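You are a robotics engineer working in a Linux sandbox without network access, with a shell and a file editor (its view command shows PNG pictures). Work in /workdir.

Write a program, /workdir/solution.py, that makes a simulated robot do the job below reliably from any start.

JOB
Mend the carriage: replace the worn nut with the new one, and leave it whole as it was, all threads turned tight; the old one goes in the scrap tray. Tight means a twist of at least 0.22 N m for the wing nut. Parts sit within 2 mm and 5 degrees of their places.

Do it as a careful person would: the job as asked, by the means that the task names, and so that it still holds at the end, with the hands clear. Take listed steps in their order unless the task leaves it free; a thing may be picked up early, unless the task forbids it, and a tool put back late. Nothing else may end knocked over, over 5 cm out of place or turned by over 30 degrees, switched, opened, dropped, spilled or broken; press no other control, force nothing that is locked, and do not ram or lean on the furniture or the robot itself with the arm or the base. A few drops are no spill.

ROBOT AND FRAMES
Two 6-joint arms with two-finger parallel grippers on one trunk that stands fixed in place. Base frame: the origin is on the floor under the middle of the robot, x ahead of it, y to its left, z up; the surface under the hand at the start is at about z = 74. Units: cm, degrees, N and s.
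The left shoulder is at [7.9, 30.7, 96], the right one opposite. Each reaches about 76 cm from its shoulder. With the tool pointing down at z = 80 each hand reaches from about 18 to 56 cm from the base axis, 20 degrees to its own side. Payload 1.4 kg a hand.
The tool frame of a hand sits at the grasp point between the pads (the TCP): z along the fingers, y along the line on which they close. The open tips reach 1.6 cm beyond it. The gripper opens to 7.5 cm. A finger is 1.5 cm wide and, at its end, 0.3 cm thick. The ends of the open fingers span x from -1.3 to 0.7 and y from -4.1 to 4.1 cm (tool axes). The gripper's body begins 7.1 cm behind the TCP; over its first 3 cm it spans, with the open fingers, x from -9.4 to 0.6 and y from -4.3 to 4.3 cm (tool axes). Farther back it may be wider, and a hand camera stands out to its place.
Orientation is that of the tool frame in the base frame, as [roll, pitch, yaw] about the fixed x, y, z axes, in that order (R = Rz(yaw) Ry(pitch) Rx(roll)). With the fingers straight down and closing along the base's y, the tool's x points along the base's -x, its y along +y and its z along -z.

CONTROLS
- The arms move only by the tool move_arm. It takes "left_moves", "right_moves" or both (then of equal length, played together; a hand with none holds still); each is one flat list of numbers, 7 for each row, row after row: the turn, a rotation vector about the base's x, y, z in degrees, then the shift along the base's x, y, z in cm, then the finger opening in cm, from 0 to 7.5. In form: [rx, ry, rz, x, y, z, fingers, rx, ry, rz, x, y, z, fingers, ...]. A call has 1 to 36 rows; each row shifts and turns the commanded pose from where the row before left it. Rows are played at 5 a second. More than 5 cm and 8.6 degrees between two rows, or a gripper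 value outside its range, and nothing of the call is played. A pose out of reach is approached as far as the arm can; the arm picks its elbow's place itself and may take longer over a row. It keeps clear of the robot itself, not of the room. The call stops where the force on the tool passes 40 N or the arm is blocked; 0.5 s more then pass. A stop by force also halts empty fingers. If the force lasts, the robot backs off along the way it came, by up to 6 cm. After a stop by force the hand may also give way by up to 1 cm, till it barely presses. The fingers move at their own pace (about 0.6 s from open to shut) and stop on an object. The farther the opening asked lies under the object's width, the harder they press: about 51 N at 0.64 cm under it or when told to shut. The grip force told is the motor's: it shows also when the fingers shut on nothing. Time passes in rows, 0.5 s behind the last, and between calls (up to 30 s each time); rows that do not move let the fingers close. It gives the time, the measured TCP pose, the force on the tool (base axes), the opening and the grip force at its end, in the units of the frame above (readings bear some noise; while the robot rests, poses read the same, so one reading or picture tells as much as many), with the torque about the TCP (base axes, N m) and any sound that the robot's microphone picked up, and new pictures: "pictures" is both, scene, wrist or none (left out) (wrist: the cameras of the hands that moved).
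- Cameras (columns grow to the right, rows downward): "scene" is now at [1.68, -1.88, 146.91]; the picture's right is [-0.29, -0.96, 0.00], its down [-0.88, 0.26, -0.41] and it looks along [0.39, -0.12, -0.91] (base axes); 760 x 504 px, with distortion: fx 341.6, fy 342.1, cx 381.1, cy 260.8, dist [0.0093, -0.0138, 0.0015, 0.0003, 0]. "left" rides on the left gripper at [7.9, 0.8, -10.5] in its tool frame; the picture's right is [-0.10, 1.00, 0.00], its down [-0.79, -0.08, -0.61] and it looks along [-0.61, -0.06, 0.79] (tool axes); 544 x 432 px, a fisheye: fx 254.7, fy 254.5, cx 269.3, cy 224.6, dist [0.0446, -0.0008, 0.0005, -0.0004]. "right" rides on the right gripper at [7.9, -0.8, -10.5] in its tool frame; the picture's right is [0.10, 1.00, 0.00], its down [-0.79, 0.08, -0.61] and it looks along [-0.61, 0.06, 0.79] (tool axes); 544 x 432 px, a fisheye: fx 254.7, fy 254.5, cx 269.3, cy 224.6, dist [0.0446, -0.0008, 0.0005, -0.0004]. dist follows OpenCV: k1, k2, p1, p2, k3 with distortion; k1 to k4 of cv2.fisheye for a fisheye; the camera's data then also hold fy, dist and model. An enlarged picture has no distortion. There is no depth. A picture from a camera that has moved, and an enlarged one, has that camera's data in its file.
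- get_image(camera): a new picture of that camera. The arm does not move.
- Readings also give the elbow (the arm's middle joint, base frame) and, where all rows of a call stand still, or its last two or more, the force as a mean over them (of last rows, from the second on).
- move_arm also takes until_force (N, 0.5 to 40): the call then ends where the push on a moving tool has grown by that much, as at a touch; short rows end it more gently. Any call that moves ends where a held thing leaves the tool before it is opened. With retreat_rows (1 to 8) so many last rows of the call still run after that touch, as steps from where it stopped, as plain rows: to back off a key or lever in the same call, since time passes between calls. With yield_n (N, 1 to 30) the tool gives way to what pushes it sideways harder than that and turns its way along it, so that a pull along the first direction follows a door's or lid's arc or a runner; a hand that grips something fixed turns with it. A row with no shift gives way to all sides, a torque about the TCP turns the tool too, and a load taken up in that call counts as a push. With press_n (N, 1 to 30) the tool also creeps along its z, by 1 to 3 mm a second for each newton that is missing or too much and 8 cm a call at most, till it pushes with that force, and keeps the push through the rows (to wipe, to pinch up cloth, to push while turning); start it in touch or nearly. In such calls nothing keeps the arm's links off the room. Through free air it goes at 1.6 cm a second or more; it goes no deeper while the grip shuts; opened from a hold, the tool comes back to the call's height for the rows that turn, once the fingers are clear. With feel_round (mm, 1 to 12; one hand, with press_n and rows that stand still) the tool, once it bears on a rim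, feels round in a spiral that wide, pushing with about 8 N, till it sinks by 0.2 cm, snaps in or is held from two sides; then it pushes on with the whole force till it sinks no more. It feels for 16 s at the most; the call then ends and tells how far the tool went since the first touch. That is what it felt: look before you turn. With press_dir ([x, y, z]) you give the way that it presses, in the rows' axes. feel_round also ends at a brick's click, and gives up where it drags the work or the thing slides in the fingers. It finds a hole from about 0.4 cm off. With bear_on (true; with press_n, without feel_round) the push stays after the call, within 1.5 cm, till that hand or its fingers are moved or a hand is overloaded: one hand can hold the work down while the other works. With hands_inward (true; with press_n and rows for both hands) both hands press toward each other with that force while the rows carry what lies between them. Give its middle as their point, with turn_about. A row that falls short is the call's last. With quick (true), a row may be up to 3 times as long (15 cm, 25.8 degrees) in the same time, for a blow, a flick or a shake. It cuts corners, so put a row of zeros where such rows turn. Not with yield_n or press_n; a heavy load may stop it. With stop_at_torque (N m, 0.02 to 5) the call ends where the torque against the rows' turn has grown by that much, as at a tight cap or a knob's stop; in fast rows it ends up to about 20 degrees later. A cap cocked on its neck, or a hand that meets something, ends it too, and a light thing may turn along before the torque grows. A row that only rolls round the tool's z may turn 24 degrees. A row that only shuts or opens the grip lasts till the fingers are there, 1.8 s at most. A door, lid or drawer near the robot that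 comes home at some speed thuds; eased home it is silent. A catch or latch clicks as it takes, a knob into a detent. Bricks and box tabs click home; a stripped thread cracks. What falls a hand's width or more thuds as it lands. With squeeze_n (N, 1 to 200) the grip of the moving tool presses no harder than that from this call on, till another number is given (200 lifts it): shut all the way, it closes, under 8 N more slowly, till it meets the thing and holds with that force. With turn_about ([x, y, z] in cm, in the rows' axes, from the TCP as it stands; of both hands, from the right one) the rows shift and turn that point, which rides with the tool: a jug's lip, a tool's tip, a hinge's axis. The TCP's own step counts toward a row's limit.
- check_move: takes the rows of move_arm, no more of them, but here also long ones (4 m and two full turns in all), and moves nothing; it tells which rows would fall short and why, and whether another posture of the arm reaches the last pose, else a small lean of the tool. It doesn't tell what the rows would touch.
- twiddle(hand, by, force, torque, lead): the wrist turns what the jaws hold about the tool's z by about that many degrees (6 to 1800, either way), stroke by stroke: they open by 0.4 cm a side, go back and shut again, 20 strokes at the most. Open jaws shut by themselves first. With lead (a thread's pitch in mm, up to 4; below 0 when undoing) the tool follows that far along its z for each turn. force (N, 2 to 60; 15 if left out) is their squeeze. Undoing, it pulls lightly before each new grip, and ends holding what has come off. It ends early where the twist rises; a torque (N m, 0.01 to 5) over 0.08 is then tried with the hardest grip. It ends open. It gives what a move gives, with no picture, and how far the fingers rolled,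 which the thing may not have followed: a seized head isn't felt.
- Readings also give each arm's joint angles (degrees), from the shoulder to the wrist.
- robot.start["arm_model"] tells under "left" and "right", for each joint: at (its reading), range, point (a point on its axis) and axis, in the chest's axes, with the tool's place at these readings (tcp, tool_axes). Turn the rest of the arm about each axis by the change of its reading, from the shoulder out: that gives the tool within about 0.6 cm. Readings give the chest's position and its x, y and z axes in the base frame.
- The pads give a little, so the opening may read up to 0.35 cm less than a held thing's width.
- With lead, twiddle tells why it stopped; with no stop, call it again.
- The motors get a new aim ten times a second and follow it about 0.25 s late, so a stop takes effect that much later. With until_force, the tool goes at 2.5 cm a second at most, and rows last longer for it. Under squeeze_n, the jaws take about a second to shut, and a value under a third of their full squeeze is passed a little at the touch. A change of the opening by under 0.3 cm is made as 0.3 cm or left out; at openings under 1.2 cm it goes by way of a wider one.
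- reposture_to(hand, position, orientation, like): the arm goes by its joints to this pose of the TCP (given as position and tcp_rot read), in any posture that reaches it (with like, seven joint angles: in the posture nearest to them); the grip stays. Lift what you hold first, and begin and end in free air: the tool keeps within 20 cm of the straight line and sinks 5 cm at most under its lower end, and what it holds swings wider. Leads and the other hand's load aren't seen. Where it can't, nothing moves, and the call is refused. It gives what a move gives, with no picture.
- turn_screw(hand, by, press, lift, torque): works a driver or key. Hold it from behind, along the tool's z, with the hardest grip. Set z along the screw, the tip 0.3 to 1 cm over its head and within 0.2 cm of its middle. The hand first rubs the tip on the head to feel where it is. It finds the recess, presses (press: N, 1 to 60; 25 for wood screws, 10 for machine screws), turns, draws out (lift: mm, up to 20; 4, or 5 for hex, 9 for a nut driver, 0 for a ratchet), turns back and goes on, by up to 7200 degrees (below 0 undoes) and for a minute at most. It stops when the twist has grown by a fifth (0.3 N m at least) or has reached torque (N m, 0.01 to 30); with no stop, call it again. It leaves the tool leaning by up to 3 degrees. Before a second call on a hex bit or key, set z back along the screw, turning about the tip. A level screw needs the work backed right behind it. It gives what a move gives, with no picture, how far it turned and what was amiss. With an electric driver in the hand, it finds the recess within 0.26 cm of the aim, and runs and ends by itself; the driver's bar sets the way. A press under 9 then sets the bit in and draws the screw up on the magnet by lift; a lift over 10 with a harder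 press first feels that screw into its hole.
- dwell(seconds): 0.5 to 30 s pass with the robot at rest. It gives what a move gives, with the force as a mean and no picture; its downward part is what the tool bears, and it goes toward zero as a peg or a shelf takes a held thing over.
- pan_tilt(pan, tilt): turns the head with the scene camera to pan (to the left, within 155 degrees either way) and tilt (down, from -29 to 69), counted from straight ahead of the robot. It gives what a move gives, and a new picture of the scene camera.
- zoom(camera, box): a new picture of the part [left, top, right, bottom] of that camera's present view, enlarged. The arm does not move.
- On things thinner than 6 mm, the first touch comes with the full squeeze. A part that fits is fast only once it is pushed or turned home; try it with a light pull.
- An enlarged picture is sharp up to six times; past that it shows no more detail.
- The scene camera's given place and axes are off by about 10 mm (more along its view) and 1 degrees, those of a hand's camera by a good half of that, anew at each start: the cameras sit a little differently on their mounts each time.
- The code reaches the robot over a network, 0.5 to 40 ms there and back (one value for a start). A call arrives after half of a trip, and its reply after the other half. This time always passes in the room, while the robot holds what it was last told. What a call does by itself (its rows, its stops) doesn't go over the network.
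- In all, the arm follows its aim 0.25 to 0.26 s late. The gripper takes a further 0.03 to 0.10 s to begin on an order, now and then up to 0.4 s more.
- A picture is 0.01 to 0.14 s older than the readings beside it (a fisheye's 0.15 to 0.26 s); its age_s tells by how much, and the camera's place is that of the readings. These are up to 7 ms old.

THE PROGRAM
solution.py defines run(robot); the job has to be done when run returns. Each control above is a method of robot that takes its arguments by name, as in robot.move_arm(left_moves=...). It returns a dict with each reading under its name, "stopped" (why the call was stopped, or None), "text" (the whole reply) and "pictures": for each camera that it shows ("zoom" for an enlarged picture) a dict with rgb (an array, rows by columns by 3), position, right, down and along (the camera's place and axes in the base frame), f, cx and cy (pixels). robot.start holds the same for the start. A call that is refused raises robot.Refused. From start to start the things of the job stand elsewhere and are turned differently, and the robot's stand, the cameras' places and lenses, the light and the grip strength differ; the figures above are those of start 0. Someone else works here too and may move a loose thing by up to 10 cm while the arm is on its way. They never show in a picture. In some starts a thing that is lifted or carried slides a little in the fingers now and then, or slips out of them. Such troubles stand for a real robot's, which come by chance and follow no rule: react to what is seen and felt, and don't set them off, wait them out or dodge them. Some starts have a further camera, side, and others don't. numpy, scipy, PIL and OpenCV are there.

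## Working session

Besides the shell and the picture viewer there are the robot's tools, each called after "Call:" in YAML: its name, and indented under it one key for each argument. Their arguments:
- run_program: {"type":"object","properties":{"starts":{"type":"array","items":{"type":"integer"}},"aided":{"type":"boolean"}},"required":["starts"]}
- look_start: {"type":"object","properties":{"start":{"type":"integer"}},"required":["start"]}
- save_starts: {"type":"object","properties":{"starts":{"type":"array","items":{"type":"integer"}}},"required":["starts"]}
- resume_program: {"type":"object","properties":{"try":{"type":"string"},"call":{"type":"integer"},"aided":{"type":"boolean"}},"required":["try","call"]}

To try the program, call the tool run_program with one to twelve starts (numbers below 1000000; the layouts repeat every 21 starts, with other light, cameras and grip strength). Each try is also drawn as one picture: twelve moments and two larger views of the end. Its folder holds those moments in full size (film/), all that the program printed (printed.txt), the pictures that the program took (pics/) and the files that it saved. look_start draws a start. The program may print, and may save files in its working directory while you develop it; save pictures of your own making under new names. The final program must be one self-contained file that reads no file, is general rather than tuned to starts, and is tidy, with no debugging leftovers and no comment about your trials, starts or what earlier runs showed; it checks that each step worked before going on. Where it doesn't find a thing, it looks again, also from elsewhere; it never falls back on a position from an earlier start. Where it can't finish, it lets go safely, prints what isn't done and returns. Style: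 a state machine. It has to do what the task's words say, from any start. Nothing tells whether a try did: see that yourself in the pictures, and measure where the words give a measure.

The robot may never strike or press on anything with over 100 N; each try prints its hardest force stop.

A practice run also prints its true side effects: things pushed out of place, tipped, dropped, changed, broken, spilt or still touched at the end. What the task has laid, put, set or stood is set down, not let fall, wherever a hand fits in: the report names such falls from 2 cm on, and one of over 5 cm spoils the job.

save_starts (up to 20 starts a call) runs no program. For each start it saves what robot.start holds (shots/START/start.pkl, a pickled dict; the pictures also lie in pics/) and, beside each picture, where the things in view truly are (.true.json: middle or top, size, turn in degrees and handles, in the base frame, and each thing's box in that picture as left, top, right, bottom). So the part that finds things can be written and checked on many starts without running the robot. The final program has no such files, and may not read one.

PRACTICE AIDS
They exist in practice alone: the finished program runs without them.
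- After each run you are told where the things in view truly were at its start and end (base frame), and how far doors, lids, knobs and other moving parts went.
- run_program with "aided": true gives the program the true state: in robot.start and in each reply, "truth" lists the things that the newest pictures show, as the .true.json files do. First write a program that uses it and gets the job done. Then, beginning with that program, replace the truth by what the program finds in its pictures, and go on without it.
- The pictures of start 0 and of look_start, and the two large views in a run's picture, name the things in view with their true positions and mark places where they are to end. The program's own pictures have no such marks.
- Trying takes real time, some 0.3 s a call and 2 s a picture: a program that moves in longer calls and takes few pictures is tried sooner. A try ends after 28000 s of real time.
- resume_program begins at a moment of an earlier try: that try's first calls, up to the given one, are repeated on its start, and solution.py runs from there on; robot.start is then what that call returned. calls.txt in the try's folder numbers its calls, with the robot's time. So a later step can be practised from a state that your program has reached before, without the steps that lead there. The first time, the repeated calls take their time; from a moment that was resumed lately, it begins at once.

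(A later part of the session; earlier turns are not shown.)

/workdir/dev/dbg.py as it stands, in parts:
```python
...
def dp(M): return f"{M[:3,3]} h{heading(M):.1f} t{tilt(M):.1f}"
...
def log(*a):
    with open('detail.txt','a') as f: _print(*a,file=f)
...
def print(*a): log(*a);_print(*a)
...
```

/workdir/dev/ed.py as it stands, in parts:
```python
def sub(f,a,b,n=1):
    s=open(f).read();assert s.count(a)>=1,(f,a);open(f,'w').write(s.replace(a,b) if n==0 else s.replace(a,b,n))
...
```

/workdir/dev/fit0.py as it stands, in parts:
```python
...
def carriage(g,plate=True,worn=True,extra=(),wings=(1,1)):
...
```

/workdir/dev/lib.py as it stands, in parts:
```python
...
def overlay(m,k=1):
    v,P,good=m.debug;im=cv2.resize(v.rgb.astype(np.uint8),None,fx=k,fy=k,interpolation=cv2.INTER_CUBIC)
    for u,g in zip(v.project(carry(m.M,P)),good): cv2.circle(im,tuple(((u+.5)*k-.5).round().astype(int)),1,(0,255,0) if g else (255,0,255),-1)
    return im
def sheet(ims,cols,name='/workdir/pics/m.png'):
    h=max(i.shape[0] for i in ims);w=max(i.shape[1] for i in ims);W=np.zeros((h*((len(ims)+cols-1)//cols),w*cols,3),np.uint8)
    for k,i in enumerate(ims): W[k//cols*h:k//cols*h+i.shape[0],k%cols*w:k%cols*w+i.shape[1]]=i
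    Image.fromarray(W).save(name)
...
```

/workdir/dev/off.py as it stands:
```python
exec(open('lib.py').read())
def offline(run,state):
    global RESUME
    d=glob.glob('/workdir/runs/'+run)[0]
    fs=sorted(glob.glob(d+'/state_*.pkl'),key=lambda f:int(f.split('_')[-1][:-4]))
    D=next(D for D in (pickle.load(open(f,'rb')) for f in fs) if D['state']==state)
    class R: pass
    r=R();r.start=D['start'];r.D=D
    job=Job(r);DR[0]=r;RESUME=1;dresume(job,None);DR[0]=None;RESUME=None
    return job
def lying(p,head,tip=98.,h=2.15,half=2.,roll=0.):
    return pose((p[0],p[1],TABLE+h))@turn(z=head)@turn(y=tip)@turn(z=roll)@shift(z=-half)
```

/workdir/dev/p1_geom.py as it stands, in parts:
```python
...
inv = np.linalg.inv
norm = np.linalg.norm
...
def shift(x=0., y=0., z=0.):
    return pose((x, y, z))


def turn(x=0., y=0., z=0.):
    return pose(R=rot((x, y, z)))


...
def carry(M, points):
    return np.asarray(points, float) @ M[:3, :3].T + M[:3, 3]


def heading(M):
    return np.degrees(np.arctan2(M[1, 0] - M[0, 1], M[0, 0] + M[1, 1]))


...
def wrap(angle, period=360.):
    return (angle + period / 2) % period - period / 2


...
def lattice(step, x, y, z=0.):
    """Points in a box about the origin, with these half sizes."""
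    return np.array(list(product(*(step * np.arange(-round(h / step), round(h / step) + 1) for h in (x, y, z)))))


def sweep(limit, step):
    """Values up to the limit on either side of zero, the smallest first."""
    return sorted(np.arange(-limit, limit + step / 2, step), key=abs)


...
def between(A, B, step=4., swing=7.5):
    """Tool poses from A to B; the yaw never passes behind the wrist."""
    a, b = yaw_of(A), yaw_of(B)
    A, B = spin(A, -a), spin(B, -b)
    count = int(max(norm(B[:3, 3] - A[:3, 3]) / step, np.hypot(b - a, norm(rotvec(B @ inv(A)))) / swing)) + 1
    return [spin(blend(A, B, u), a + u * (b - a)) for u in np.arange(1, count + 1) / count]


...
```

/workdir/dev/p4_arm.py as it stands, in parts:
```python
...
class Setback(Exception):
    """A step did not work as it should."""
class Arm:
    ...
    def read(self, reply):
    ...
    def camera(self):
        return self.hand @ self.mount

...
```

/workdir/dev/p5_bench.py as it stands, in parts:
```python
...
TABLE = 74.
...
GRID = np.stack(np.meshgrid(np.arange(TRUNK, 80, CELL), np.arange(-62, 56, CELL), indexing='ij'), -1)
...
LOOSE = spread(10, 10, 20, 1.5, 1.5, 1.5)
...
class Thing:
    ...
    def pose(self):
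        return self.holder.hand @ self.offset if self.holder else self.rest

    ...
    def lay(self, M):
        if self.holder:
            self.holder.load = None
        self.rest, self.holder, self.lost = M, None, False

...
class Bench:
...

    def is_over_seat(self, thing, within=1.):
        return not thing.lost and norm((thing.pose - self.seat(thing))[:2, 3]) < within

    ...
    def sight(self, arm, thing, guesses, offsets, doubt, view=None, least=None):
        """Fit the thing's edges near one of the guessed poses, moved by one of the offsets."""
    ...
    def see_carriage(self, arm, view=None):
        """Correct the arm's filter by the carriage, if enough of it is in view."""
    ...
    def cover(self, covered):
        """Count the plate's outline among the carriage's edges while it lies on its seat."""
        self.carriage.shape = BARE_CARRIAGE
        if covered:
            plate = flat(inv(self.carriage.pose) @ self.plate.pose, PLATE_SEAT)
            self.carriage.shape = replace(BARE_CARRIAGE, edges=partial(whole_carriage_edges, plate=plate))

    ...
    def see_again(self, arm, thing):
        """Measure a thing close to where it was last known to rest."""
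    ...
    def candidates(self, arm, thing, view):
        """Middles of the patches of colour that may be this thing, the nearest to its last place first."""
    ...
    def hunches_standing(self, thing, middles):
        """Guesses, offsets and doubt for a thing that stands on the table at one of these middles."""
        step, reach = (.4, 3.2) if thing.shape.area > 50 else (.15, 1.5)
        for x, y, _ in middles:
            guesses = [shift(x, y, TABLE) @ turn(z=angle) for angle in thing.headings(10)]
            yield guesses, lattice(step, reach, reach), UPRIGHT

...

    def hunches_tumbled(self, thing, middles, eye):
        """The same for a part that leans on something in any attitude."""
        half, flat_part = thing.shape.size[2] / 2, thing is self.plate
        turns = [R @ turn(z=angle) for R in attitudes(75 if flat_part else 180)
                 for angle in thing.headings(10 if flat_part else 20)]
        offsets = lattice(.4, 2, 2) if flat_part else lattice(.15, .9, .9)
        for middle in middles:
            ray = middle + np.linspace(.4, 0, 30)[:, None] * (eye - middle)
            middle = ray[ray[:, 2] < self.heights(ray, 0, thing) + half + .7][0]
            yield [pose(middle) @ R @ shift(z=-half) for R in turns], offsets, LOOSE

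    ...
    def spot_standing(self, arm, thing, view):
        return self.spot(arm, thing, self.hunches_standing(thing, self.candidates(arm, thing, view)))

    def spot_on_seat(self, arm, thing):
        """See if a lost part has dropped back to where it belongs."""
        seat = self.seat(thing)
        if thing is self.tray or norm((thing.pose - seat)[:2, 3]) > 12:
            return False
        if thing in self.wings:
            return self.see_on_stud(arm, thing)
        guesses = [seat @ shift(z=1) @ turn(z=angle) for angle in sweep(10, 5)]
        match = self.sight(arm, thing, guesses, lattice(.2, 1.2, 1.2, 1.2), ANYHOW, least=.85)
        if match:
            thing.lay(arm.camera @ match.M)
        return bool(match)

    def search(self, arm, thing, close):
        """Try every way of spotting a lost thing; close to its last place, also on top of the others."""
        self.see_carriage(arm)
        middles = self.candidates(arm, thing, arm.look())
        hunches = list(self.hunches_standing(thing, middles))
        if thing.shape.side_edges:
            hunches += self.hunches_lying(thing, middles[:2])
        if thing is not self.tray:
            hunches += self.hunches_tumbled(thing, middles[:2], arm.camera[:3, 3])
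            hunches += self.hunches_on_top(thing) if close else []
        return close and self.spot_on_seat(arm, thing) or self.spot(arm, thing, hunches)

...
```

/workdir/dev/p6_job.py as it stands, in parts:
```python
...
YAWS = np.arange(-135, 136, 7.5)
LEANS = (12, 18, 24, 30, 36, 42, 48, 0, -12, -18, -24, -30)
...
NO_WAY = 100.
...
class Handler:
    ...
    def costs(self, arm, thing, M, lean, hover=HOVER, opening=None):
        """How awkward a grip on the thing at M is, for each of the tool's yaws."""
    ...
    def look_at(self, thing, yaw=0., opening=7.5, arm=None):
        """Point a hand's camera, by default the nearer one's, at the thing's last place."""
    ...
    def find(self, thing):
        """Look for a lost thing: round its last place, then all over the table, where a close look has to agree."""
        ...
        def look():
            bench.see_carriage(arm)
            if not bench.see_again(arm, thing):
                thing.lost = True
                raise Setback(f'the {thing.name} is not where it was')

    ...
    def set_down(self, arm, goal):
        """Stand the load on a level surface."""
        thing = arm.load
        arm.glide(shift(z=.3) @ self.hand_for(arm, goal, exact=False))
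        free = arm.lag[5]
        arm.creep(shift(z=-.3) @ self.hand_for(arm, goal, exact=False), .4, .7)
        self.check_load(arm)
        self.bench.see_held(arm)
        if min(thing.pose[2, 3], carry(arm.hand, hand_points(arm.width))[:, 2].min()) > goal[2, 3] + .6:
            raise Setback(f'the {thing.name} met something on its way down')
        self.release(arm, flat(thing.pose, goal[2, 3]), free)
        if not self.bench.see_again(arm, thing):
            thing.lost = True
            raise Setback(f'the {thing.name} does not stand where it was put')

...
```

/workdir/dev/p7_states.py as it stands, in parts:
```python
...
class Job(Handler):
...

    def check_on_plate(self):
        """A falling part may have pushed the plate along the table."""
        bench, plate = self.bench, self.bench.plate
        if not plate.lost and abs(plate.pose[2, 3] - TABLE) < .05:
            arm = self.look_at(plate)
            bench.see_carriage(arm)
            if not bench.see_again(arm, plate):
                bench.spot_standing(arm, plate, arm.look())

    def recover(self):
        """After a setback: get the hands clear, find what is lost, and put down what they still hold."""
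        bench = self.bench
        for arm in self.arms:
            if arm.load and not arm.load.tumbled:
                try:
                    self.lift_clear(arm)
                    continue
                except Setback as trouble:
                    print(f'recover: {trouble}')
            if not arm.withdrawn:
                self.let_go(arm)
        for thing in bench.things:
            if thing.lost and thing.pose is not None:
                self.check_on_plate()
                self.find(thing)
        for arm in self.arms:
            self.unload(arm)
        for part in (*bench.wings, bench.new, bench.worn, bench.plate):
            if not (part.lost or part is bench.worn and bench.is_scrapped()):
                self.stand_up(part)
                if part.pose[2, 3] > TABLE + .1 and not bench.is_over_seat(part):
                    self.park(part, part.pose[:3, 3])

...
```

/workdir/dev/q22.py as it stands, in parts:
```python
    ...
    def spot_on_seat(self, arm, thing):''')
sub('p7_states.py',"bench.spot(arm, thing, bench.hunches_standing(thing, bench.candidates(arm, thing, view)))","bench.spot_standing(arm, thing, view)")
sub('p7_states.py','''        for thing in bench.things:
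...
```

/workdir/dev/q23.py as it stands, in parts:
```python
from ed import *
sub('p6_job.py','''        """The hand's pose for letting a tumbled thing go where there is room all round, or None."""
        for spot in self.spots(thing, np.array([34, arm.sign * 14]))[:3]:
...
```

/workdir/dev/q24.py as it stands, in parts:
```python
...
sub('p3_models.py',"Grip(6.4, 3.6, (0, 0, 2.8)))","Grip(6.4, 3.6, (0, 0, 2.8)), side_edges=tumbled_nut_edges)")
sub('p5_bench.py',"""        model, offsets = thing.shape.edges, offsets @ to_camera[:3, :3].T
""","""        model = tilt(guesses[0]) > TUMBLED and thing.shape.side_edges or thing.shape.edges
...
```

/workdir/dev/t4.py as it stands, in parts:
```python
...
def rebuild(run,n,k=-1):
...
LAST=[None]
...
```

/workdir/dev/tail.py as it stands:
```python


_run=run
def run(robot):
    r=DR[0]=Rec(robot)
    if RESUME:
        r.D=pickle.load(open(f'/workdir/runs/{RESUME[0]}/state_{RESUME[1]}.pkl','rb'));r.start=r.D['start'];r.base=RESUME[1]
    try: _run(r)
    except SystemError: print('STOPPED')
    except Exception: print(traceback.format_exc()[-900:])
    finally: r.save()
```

View /workdir/pics/m.png

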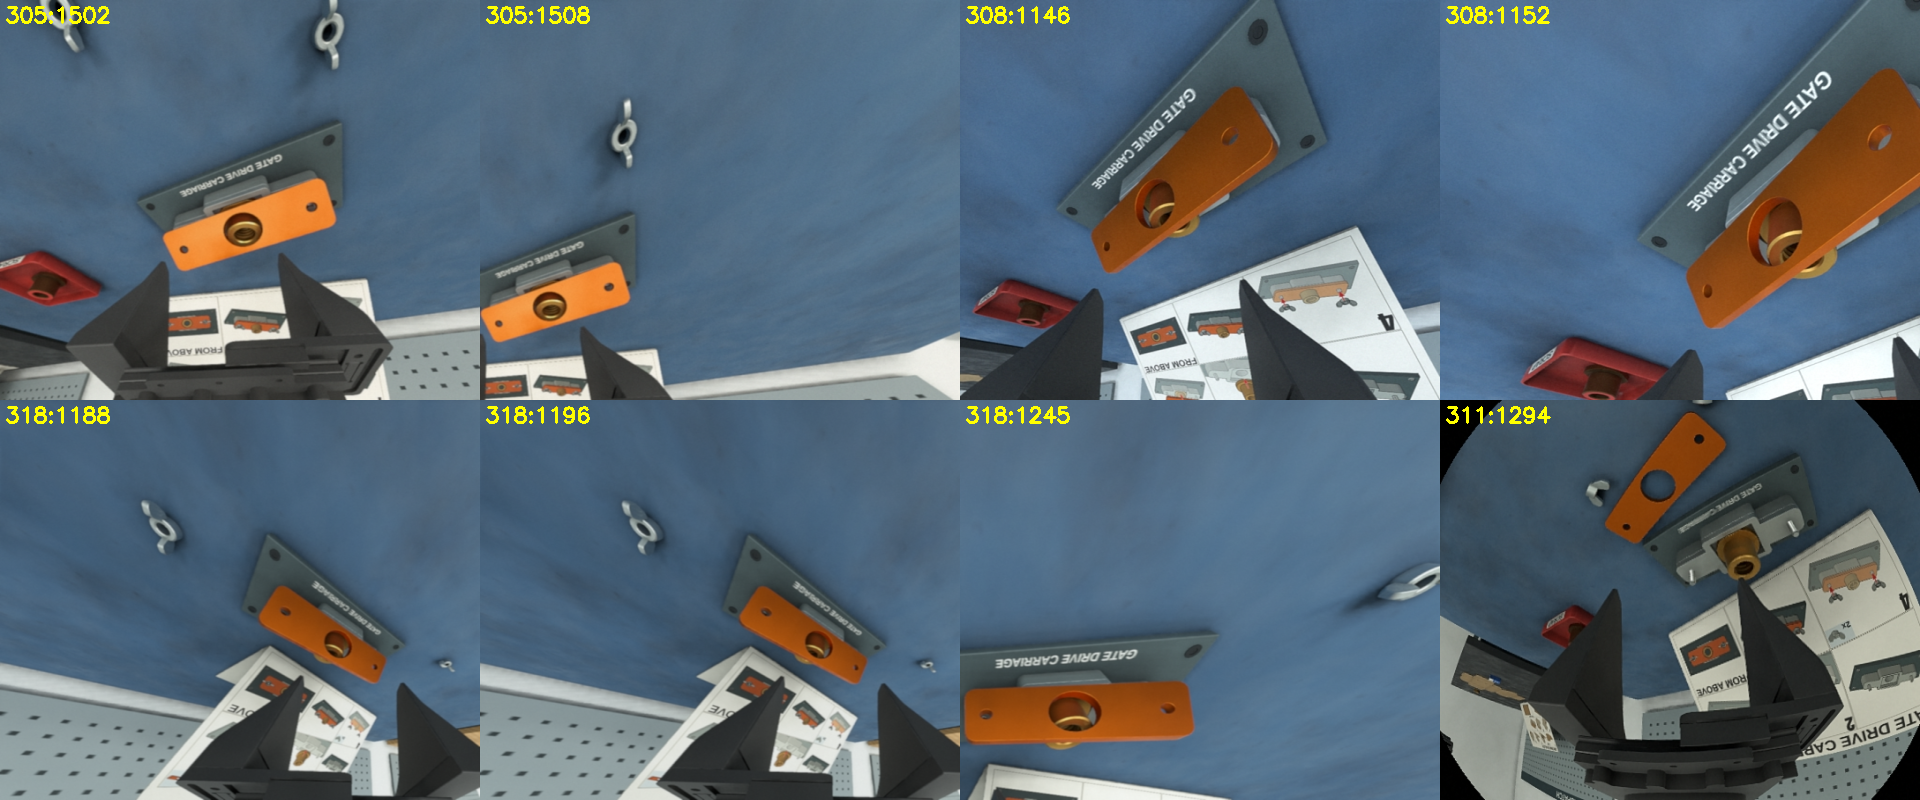

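```bash
cd /workdir/dev; cat > t41.py <<'E'
exec(open('t4.py').read().split("if __name__")[0])
import time
ims=[]
for arg in sys.argv[1:]:
    run,n=arg.split(':');b,a,t,s,v,log=rebuild(run,int(n));C=b.carriage.pose
    print(arg,[(x['centre'],x['yaw'],x['tilt']) for x in log[int(n)][2]['truth'] if x['name']==t.name])
    seat=b.seat(t)
    g=[seat@shift(z=2.2)@turn(z=z)@turn(y=y) for z,y in product(sweep(10,5),sweep(70,10))]
    t0=time.time();b.sight(a,t,g,lattice(.25,2,1,1),LOOSE,v);m=LAST[0];print('   ',m.count,round(m.share,2),dp(inv(C)@a.camera@m.M),carry(a.camera@m.M,(0,0,.4)),round(time.time()-t0,1))
    ims.append(cv2.resize(overlay(m),(480,480)))
sheet(ims,4)
E
grep -h "keeper plate .* \[-\?[01]\.[0-9]* *-\?[01]\.[0-9]* .*80\.[49]" ../runs/064_start3{05,08,18}/detail.txt | cut -c1-150 | head -20; python3 t41.py 064_start305:1505 064_start308:1150 064_start318:1190
cat > t39.py <<'E'
exec(open('off.py').read())
job=offline('064_start311','scrap_worn_nut');b=job.bench;C=b.carriage.pose
b.worn.lay(b.tray.pose@shift(z=.4));b.new.lay(b.seat(b.new));b.cover(False)
b.plate.lay(C@shift(-9.77,-4.02,0)@turn(z=14.6))
print([dp(inv(C)@w.pose) for w in b.wings])
for hide in (0,1):
  for g in b.plate.shape.grips:
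    w=b.plate;w.grip=g
    for arm in job.arms:
        out=[]
        for lean in LEANS:
            yaws=wrap(heading(w.pose)+g.yaw,180)+np.array([-180,0,180])
            out.append(round(float(np.interp(yaws,YAWS,job.costs(arm,w,w.pose,lean),NO_WAY,NO_WAY).min()),1))
        print(hide,g.middle,arm.side,out)
  for w in b.wings: w.lost=True
E
python3 t39.py
```

```text
  [1505] l keeper plate 60 0.47 [-1.05 -0.09  6.28] h5.9 t5.4  [([52.9, 17.0, 80.9], -90.0, 40)]
  [1526] l keeper plate 55 0.44 [-0.27 -0.33  5.12] h1.0 t1.6  [([52.9, 17.0, 80.9], -90.0, 40)]
  [1150] l keeper plate 93 0.76 [-0.64 -0.4   4.46] h5.4 t5.1  [([46.9, 1.9, 80.4], -84.0, 63)]
  [1190] r keeper plate 105 0.77 [-1.4   0.14  6.02] h-1.7 t12.7  [([46.9, -2.9, 80.4], -91.0, 62)]
  [1209] l keeper plate 87 0.71 [-0.98  0.71  5.34] h-1.3 t8.6  [([46.9, -2.9, 80.4], -91.0, 62)]
  [1230] r keeper plate 83 0.67 [-1.25  0.62  5.57] h-1.3 t3.7  [([46.9, -2.9, 80.4], -91.0, 62)]
  [1243] r keeper plate 101 0.81 [-1.24  0.04  5.68] h-1.5 t10.4  [([46.9, -2.9, 80.4], -91.0, 62)]
  [1244] r keeper plate 7 0.18 [-0.86 -1.58 -0.16] h43.5 t0.2  [([46.9, -2.9, 80.4], -91.0, 62)]
  [1263] r keeper plate 86 0.70 [-1.13  0.51  5.39] h-1.4 t6.4  [([46.9, -2.9, 80.4], -91.0, 62)]
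064_start305:1505 [([52.9, 17.0, 80.9], -90.0, 40)]
    136 1.0 [-0.29  0.09  6.59] h1.4 t39.9 [51.72 17.61 80.9 ] 1.5
064_start308:1150 [([46.9, 1.9, 80.4], -84.0, 63)]
    124 0.91 [-1.14 -0.21  6.42] h5.3 t57.0 [47.17  2.32 80.64] 1.7
064_start318:1190 [([46.9, -2.9, 80.4], -91.0, 62)]
    125 0.92 [-1.18  0.14  6.28] h-1.7 t56.3 [46.66 -3.32 80.5 ] 1.6
['[-10.87  -5.37   0.  ] h56.0 t0.0', '[-11.93   6.55   0.  ] h-109.0 t0.0']
0 (0, 0, 0.2) left [100.0, 100.0, 100.0, 100.0, 100.0, 100.0, 100.0, 100.0, 100.0, 100.0, 100.0, 100.0]
0 (0, 0, 0.2) right [100.0, 100.0, 100.0, 100.0, 100.0, 100.0, 100.0, 100.0, 100.0, 100.0, 100.0, 100.0]
0 (0, -4.85, 0.2) left [100.0, 100.0, 100.0, 100.0, 100.0, 100.0, 100.0, 100.0, 100.0, 100.0, 100.0, 100.0]
0 (0, -4.85, 0.2) right [100.0, 100.0, 100.0, 100.0, 100.0, 100.0, 100.0, 100.0, 100.0, 100.0, 100.0, 100.0]
0 (0, 4.85, 0.2) left [100.0, 79.2, 79.3, 100.0, 100.0, 100.0, 100.0, 100.0, 100.0, 100.0, 100.0, 100.0]
0 (0, 4.85, 0.2) right [100.0, 100.0, 79.3, 100.0, 100.0, 100.0, 100.0, 100.0, 100.0, 100.0, 100.0, 100.0]
1 (0, 0, 0.2) left [1.9, 2.5, 3.1, 3.8, 79.3, 79.5, 79.6, 1.7, 100.0, 100.0, 100.0, 100.0]
1 (0, 0, 0.2) right [100.0, 4.4, 4.3, 100.0, 100.0, 100.0, 100.0, 79.3, 100.0, 100.0, 100.0, 100.0]
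1 (0, -4.85, 0.2) left [78.9, 2.2, 2.7, 3.2, 3.8, 4.5, 5.2, 100.0, 100.0, 100.0, 100.0, 100.0]
1 (0, -4.85, 0.2) right [78.9, 2.1, 2.5, 3.0, 3.7, 4.3, 5.0, 100.0, 100.0, 100.0, 100.0, 100.0]
1 (0, 4.85, 0.2) left [2.0, 2.1, 2.6, 3.2, 3.9, 4.6, 5.3, 100.0, 100.0, 100.0, 100.0, 100.0]
1 (0, 4.85, 0.2) right [100.0, 100.0, 2.9, 3.2, 3.8, 4.4, 5.0, 100.0, 100.0, 100.0, 100.0, 100.0]
```

```bash
cd /workdir/dev; cat > q25.py <<'E'
from ed import *
sub('p5_bench.py',"""    def hunches_tumbled(self, thing, middles, eye):
""","""    def hunches_hanging(self):
        \"\"\"The same for the plate, caught by its hole on the nut in the carriage.\"\"\"
        turns = [turn(z=angle) @ turn(y=tip) for angle, tip in product(sweep(10, 5), sweep(70, 10))]
        yield [self.seat(self.plate) @ shift(z=2.2) @ R for R in turns], lattice(.25, 2, 1, 1), LOOSE

    def hunches_tumbled(self, thing, middles, eye):
""")
sub('p5_bench.py',"""        middles = self.candidates(arm, thing, arm.look())
        hunches = list(self.hunches_standing(thing, middles))
""","""        middles = [p for p in self.candidates(arm, thing, arm.look()) if not close or norm(p - thing.pose[:3, 3]) < 24]
        hunches = list(self.hunches_standing(thing, middles))
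        if close and thing is self.plate and self.is_near_seat(thing):
            hunches += self.hunches_hanging()
""")
sub('p5_bench.py',"""        if thing is self.tray or norm((thing.pose - seat)[:2, 3]) > 12:
""","""        if thing is self.tray or not self.is_near_seat(thing):
""")
sub('p5_bench.py',"""    def is_over_seat(self, thing, within=1.):
""","""    def is_near_seat(self, thing):
        return norm((thing.pose - self.seat(thing))[:2, 3]) < 12

    def is_over_seat(self, thing, within=1.):
""")
sub('p6_job.py',"""            raise Setback(f'the {thing.name} met something on its way down')
""","""            self.bench.free &= norm(GRID - goal[:2, 3], axis=-1) > thing.shape.size[1]
            raise Setback(f'the {thing.name} met something on its way down')
""")
between('p7_states.py',"    def check_on_plate(self):","    def recover(self):",'''    def check_on(self, part):
        """Something that fell may have knocked this part along the table; it may also hide it."""
        bench = self.bench
        if not part.lost and abs(part.pose[2, 3] - TABLE) < .05:
            arm = self.look_at(part)
            bench.see_carriage(arm)
            if bench.see_again(arm, part):
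                return
            if part is bench.plate:
                bench.spot_standing(arm, part, arm.look())
            else:
                bench.search(arm, part, close=True)

''')
sub('p7_states.py',"""                self.check_on_plate()
                self.find(thing)
""","""                self.check_on(bench.plate)
                self.find(thing)
                for wing in bench.wings:
                    if wing is not thing and norm((wing.pose - thing.pose)[:3, 3]) < 12:
                        self.check_on(wing)
""")
E
cat ed.py; python3 q25.py; sed -n '/def check_on/,/def give_up/p' p7_states.py
cat > t39.py <<'E'
exec(open('off.py').read())
for run,p,h,t in (('064_start305',(-.29,.09,6.59),1.4,-39.9),('064_start308',(-1.14,-.21,6.42),5.3,-60),('064_start318',(-1.18,.14,6.28),-1.7,-60),('064_start309',(-1.18,.14,6.28),-1.7,-60),('064_start311',(-1.18,.14,6.28),-1.7,-60),('064_start318',(1.18,.14,6.28),-1.7,60)):
  job=offline(run,'scrap_worn_nut');b=job.bench;C=b.carriage.pose
  b.worn.lay(b.tray.pose@shift(z=.4));b.new.lay(b.seat(b.new));b.cover(False)
  w=b.plate;w.lay(C@shift(*p)@turn(z=h)@turn(y=t));print(run,w.pose[:3,2])
  for g in b.plate.shape.grips:
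    w.grip=g
    for arm in job.arms:
        out=[]
        for lean in LEANS:
            yaws=wrap(heading(w.pose)+g.yaw,180)+np.array([-180,0,180])
            out.append(round(float(np.interp(yaws,YAWS,job.costs(arm,w,w.pose,lean),NO_WAY,NO_WAY).min()),1))
        print('  ',g.middle,arm.side,out)
E
python3 t39.py; grep -n "def heading" -A22 p1_geom.py
```

```text
def sub(f,a,b,n=1):
    s=open(f).read();assert s.count(a)>=1,(f,a);open(f,'w').write(s.replace(a,b) if n==0 else s.replace(a,b,n))
def between(f,a,b,new):
    s=open(f).read();i=s.index(a);j=s.index(b,i) if b else len(s);open(f,'w').write(s[:i]+new+s[j:])
    def check_on(self, part):
        """Something that fell may have knocked this part along the table; it may also hide it."""
        bench = self.bench
        if not part.lost and abs(part.pose[2, 3] - TABLE) < .05:
            arm = self.look_at(part)
            bench.see_carriage(arm)
            if bench.see_again(arm, part):
                return
            if part is bench.plate:
                bench.spot_standing(arm, part, arm.look())
            else:
                bench.search(arm, part, close=True)

    def recover(self):
        """After a setback: get the hands clear, find what is lost, and put down what they still hold."""
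        bench = self.bench
        for arm in self.arms:
            if arm.load and not arm.load.tumbled:
                try:
                    self.lift_clear(arm)
                    continue
                except Setback as trouble:
                    print(f'recover: {trouble}')
            if not arm.withdrawn:
                self.let_go(arm)
        for thing in bench.things:
            if thing.lost and thing.pose is not None:
                self.check_on(bench.plate)
                self.find(thing)
                for wing in bench.wings:
                    if wing is not thing and norm((wing.pose - thing.pose)[:3, 3]) < 12:
                        self.check_on(wing)
        for arm in self.arms:
            self.unload(arm)
        for part in (*bench.wings, bench.new, bench.worn, bench.plate):
            if not (part.lost or part is bench.worn and bench.is_scrapped()):
                self.stand_up(part)
                if part.pose[2, 3] > TABLE + .1 and not bench.is_over_seat(part):
                    self.park(part, part.pose[:3, 3])

    def give_up(self, state):
064_start305 [-0.64 -0.02  0.77]
   (0, 0, 0.2) left [1.9, 2.4, 2.9, 3.5, 4.0, 4.5, 5.0, 0.9, 1.9, 2.4, 2.9, 3.4]
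   (0, 0, 0.2) right [100.0, 5.2, 3.0, 3.3, 3.7, 4.2, 4.7, 100.0, 100.0, 100.0, 100.0, 100.0]
   (0, -4.85, 0.2) left [100.0, 100.0, 100.0, 100.0, 100.0, 100.0, 100.0, 100.0, 100.0, 100.0, 27.6, 100.0]
   (0, -4.85, 0.2) right [100.0, 100.0, 100.0, 100.0, 100.0, 100.0, 100.0, 100.0, 100.0, 100.0, 100.0, 100.0]
   (0, 4.85, 0.2) left [100.0, 100.0, 100.0, 100.0, 100.0, 100.0, 100.0, 100.0, 75.2, 75.3, 75.4, 75.6]
   (0, 4.85, 0.2) right [100.0, 100.0, 100.0, 100.0, 100.0, 100.0, 100.0, 100.0, 100.0, 100.0, 100.0, 100.0]
064_start308 [-0.86 -0.13  0.5 ]
   (0, 0, 0.2) left [100.0, 100.0, 100.0, 100.0, 100.0, 100.0, 100.0, 100.0, 100.0, 100.0, 100.0, 100.0]
   (0, 0, 0.2) right [100.0, 100.0, 100.0, 100.0, 100.0, 100.0, 100.0, 100.0, 100.0, 100.0, 100.0, 100.0]
   (0, -4.85, 0.2) left [100.0, 100.0, 100.0, 100.0, 100.0, 100.0, 100.0, 100.0, 100.0, 100.0, 100.0, 14.2]
   (0, -4.85, 0.2) right [100.0, 100.0, 100.0, 100.0, 100.0, 100.0, 100.0, 100.0, 100.0, 100.0, 100.0, 13.9]
   (0, 4.85, 0.2) left [100.0, 100.0, 100.0, 100.0, 100.0, 100.0, 100.0, 100.0, 100.0, 100.0, 100.0, 3.8]
   (0, 4.85, 0.2) right [100.0, 100.0, 100.0, 100.0, 100.0, 100.0, 100.0, 100.0, 100.0, 100.0, 100.0, 3.8]
064_start318 [-0.87  0.03  0.5 ]
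   (0, 0, 0.2) left [100.0, 100.0, 100.0, 100.0, 100.0, 100.0, 100.0, 100.0, 100.0, 100.0, 100.0, 100.0]
   (0, 0, 0.2) right [100.0, 100.0, 100.0, 100.0, 100.0, 100.0, 100.0, 100.0, 100.0, 100.0, 100.0, 100.0]
   (0, -4.85, 0.2) left [100.0, 100.0, 100.0, 100.0, 100.0, 100.0, 100.0, 100.0, 100.0, 100.0, 100.0, 100.0]
   (0, -4.85, 0.2) right [100.0, 100.0, 100.0, 100.0, 100.0, 100.0, 100.0, 100.0, 100.0, 100.0, 100.0, 100.0]
   (0, 4.85, 0.2) left [100.0, 100.0, 100.0, 100.0, 100.0, 100.0, 100.0, 100.0, 100.0, 100.0, 100.0, 26.1]
   (0, 4.85, 0.2) right [100.0, 100.0, 100.0, 100.0, 100.0, 100.0, 100.0, 100.0, 100.0, 100.0, 100.0, 26.1]
064_start309 [-0.86  0.06  0.5 ]
   (0, 0, 0.2) left [100.0, 100.0, 100.0, 100.0, 100.0, 100.0, 100.0, 100.0, 100.0, 100.0, 100.0, 100.0]
   (0, 0, 0.2) right [100.0, 100.0, 100.0, 100.0, 100.0, 100.0, 100.0, 100.0, 100.0, 100.0, 100.0, 100.0]
   (0, -4.85, 0.2) left [100.0, 100.0, 100.0, 100.0, 100.0, 100.0, 100.0, 100.0, 100.0, 100.0, 100.0, 100.0]
   (0, -4.85, 0.2) right [100.0, 100.0, 100.0, 100.0, 100.0, 100.0, 100.0, 100.0, 100.0, 100.0, 100.0, 100.0]
   (0, 4.85, 0.2) left [100.0, 100.0, 100.0, 100.0, 100.0, 100.0, 100.0, 100.0, 100.0, 100.0, 100.0, 100.0]
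   (0, 4.85, 0.2) right [100.0, 100.0, 100.0, 100.0, 100.0, 100.0, 100.0, 100.0, 100.0, 100.0, 100.0, 100.0]
064_start311 [-0.87 -0.    0.5 ]
   (0, 0, 0.2) left [100.0, 100.0, 100.0, 100.0, 100.0, 100.0, 100.0, 100.0, 100.0, 100.0, 100.0, 100.0]
   (0, 0, 0.2) right [100.0, 100.0, 100.0, 100.0, 100.0, 100.0, 100.0, 100.0, 100.0, 100.0, 100.0, 100.0]
   (0, -4.85, 0.2) left [100.0, 100.0, 100.0, 100.0, 100.0, 100.0, 100.0, 100.0, 100.0, 100.0, 100.0, 100.0]
   (0, -4.85, 0.2) right [100.0, 100.0, 100.0, 100.0, 100.0, 100.0, 100.0, 100.0, 100.0, 100.0, 100.0, 100.0]
   (0, 4.85, 0.2) left [100.0, 100.0, 100.0, 100.0, 100.0, 100.0, 100.0, 100.0, 100.0, 100.0, 100.0, 100.0]
   (0, 4.85, 0.2) right [100.0, 100.0, 100.0, 100.0, 100.0, 100.0, 100.0, 100.0, 100.0, 100.0, 100.0, 100.0]
064_start318 [ 0.87 -0.03  0.5 ]
   (0, 0, 0.2) left [100.0, 100.0, 100.0, 100.0, 100.0, 100.0, 100.0, 100.0, 100.0, 100.0, 100.0, 100.0]
   (0, 0, 0.2) right [100.0, 100.0, 100.0, 100.0, 100.0, 100.0, 100.0, 100.0, 100.0, 100.0, 100.0, 100.0]
   (0, -4.85, 0.2) left [100.0, 100.0, 100.0, 100.0, 100.0, 100.0, 100.0, 100.0, 100.0, 100.0, 100.0, 100.0]
   (0, -4.85, 0.2) right [100.0, 100.0, 100.0, 100.0, 100.0, 100.0, 100.0, 100.0, 100.0, 100.0, 100.0, 100.0]
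   (0, 4.85, 0.2) left [100.0, 100.0, 100.0, 100.0, 100.0, 100.0, 100.0, 100.0, 100.0, 100.0, 100.0, 100.0]
   (0, 4.85, 0.2) right [100.0, 100.0, 100.0, 100.0, 100.0, 100.0, 100.0, 100.0, 100.0, 100.0, 100.0, 100.0]
69:def heading(M):
70-    return np.degrees(np.arctan2(M[1, 0] - M[0, 1], M[0, 0] + M[1, 1]))
71-
72-
73-def bearing(vector):
74-    return np.degrees(np.arctan2(vector[1], vector[0]))
75-
76-
77-def tilt(M):
78-    return np.degrees(np.arccos(np.clip(M[2, 2], -1, 1)))
79-
80-
81-def wrap(angle, period=360.):
82-    return (angle + period / 2) % period - period / 2
83-
84-
85-def blend(A, B, u):
86-    return stepped(A, u * step_to(A, B))
87-
88-
89-def spread(*sigmas):
90-    return np.diag(np.square(sigmas, dtype=float))
91-
```

```bash
cd /workdir/dev; ls; wc -l p*.py; cat build.py; cat x12.py; cat t39.py
```

```text
P.pkl
bak
build.py
core.py
d.sh
dbg.py
detail.txt
e1.py
e10.py
e11.py
e2.py
e3.py
e4.py
e5.py
e6.py
e7.py
e8.py
e9.py
ed.py
exp.py
fit0.py
g1.py
g2.py
g3.py
g4.py
g5.py
g6.py
g7.py
held_cases.pkl
lib.py
m1.py
m2.py
mont.py
nopolish.py
off.py
p1_geom.py
p2_vision.py
p3_models.py
p4_arm.py
p5_bench.py
p6_job.py
p7_states.py
q1.py
q10.py
q11.py
q12.py
q13.py
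q14.py
q15.py
q16.py
q17.py
q18.py
q19.py
q2.py
q20.py
q21.py
q22.py
q23.py
q24.py
q25.py
q3.py
q4.py
q5.py
q6.py
q7.py
q8.py
q9.py
reach.py
rec.py
s.sh
t1.py
t10.py
t11.py
t12.py
t13.py
t14.py
t15.py
t16.py
t17.py
t18.py
t19.py
t2.py
t20.py
t21.py
t22.py
t23.py
t24.py
t25.py
t26.py
t27.py
t28.py
t29.py
t3.py
t30.py
t31.py
t32.py
t33.py
t34.py
t35.py
t36.py
t37.py
t38.py
t39.py
t4.py
t40.py
t41.py
t5.py
t6.py
t7.py
t8.py
t9.py
tail.py
v1.py
v2.py
v3.py
v4.py
v5.py
v6.py
v7.py
v8.py
vis0.py
x1.py
x10.py
x11.py
x12.py
x2.py
x3.py
x4.py
x5.py
x6.py
x7.py
x8.py
x9.py
  180 p1_geom.py
  231 p2_vision.py
  170 p3_models.py
  198 p4_arm.py
  420 p5_bench.py
  417 p6_job.py
  369 p7_states.py
 1985 total
import sys,re
parts=''.join(open(f'/workdir/dev/{p}.py').read() for p in('p1_geom','p2_vision','p3_models','p4_arm','p5_bench','p6_job','p7_states'))
if sys.argv[1:2]==['final']:
    out=''.join(l for l in parts.splitlines(True) if '# DEV' not in l)
else:
    out=parts+open('/workdir/dev/dbg.py').read()
    for a in sys.argv[1:]:
        if a.endswith('.py'): out+=open('/workdir/dev/'+a).read()
        else: r,n=a.split(':');out+=f'RESUME=({r!r},{n})\n'
    out+=open('/workdir/dev/tail.py').read()
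open('/workdir/solution.py','w').write(out);compile(out,'solution.py','exec')

def slips(job,thing,count,rng):
    b=job.bench
    for k in range(count):
        try:
            if b.is_over_seat(thing) and thing is not b.worn or tilt(thing.pose)>3: job.park(thing,np.array([37.,b.carriage.pose[1,3]]))
            wing=thing in b.wings;up=job.entry(thing)
            plan=job.fetch(thing,shift(z=THREAD*wing)@b.seat(thing),thing not in (b.new,b.plate));arm=plan.arm
            goal=shift(z=-THREAD*wing)@plan.goal
            outward=thing is b.worn or thing is not b.new and rng.random()<.5
            if outward:
                job.bring(arm,goal,up+.6)
                p=b.tray.pose[:3,3]+(0,0,4.4) if thing is b.worn and arm.side=='right' else np.r_[goal[:2,3]+(-11,rng.uniform(-4,4)),TABLE+1.4]
                H=pose(p)@pose(R=thing.pose[:3,:3])@inv(thing.offset)
                if thing is b.worn and arm.side=='right': H=spin(H,bearing(p-arm.chain.points[0])-yaw_of(H))
            else: H=shift(z=up+1.5)@goal@inv(thing.offset)
            follow,send=arm.follow,arm.send
            def leaky(rows,**o):
                del arm.send
                k=int(rng.integers(1,min(len(rows)-1,8))) if outward else int(rng.integers(max(1,len(rows)-7),len(rows)-1))
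                rows=[np.array(r) for r in rows[:k+2]]
                for r in rows[k:]: r[6]=min(arm.width+1.2,7.5)
                send(rows);raise KeyError
            def marked(poses,lag,*a,**o):
                if len(a)==2: arm.send=leaky;del arm.follow
                follow(poses,lag,*a,**o)
            arm.follow=marked
            try: job.skim(arm,H)
            except KeyError: pass
            n=DR[0].n;C=b.carriage.pose;at=dp(inv(C)@thing.pose)
            thing.lay(thing.pose);thing.lost=True
            first=[];find=job.find
            def noting(t):
                find(t)
                if t is thing: first.append(dp(inv(C)@t.pose))
            job.find=noting
            for attempt in range(4):
                try: job.recover();ok=True;break
                except Setback as e: print('  setback in recover',e,DR[0].n);ok=False
            del job.find
            print('OK  ' if ok else 'FAIL',thing.name,f'{n}..{DR[0].n}','from',at,'|',' > '.join(first))
            if not ok:
                raise SystemError('stop')
            if thing is b.worn and b.is_scrapped(): return
        except Setback as e:
            print('  setback',e,DR[0].n)
            for a in job.arms:
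                a.__dict__.pop('follow',None);a.__dict__.pop('send',None)
            for _ in range(4):
                try: job.recover();break
                except Setback as e: print('  setback in recover',e,DR[0].n)
SLIPS=[('worn',3),('new',4),('plate',6),('wing',2)]
def _slipping(job):
    b=job.bench;rng=np.random.default_rng(int(time.time()*1000)%100000)
    try:
        for name,count in SLIPS:
            slips(job,{'worn':b.worn,'new':b.new,'wing':b.wings[int(rng.integers(2))],'plate':b.plate}[name],count,rng)
            for _ in range(3):
                try:
                    if name=='worn': _scrap(job)
                    if name=='new': job.seat_new_nut()
                    if name=='plate': job.put_on_plate()
                    break
                except Setback as e:
                    print('  setback in step',e,DR[0].n)
                    for _ in range(4):
                        try: job.recover();break
                        except Setback as e: print('  setback in recover',e,DR[0].n)
    except Setback as e: print('ENDED',e,DR[0].n)
    raise SystemError('stop')
_scrap=Job.scrap_worn_nut
Job.scrap_worn_nut=_slipping
exec(open('off.py').read())
for run,p,h,t in (('064_start305',(-.29,.09,6.59),1.4,-39.9),('064_start308',(-1.14,-.21,6.42),5.3,-60),('064_start318',(-1.18,.14,6.28),-1.7,-60),('064_start309',(-1.18,.14,6.28),-1.7,-60),('064_start311',(-1.18,.14,6.28),-1.7,-60),('064_start318',(1.18,.14,6.28),-1.7,60)):
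  job=offline(run,'scrap_worn_nut');b=job.bench;C=b.carriage.pose
  b.worn.lay(b.tray.pose@shift(z=.4));b.new.lay(b.seat(b.new));b.cover(False)
  w=b.plate;w.lay(C@shift(*p)@turn(z=h)@turn(y=t));print(run,w.pose[:3,2])
  for g in b.plate.shape.grips:
    w.grip=g
    for arm in job.arms:
        out=[]
        for lean in LEANS:
            yaws=wrap(heading(w.pose)+g.yaw,180)+np.array([-180,0,180])
            out.append(round(float(np.interp(yaws,YAWS,job.costs(arm,w,w.pose,lean),NO_WAY,NO_WAY).min()),1))
        print('  ',g.middle,arm.side,out)
```

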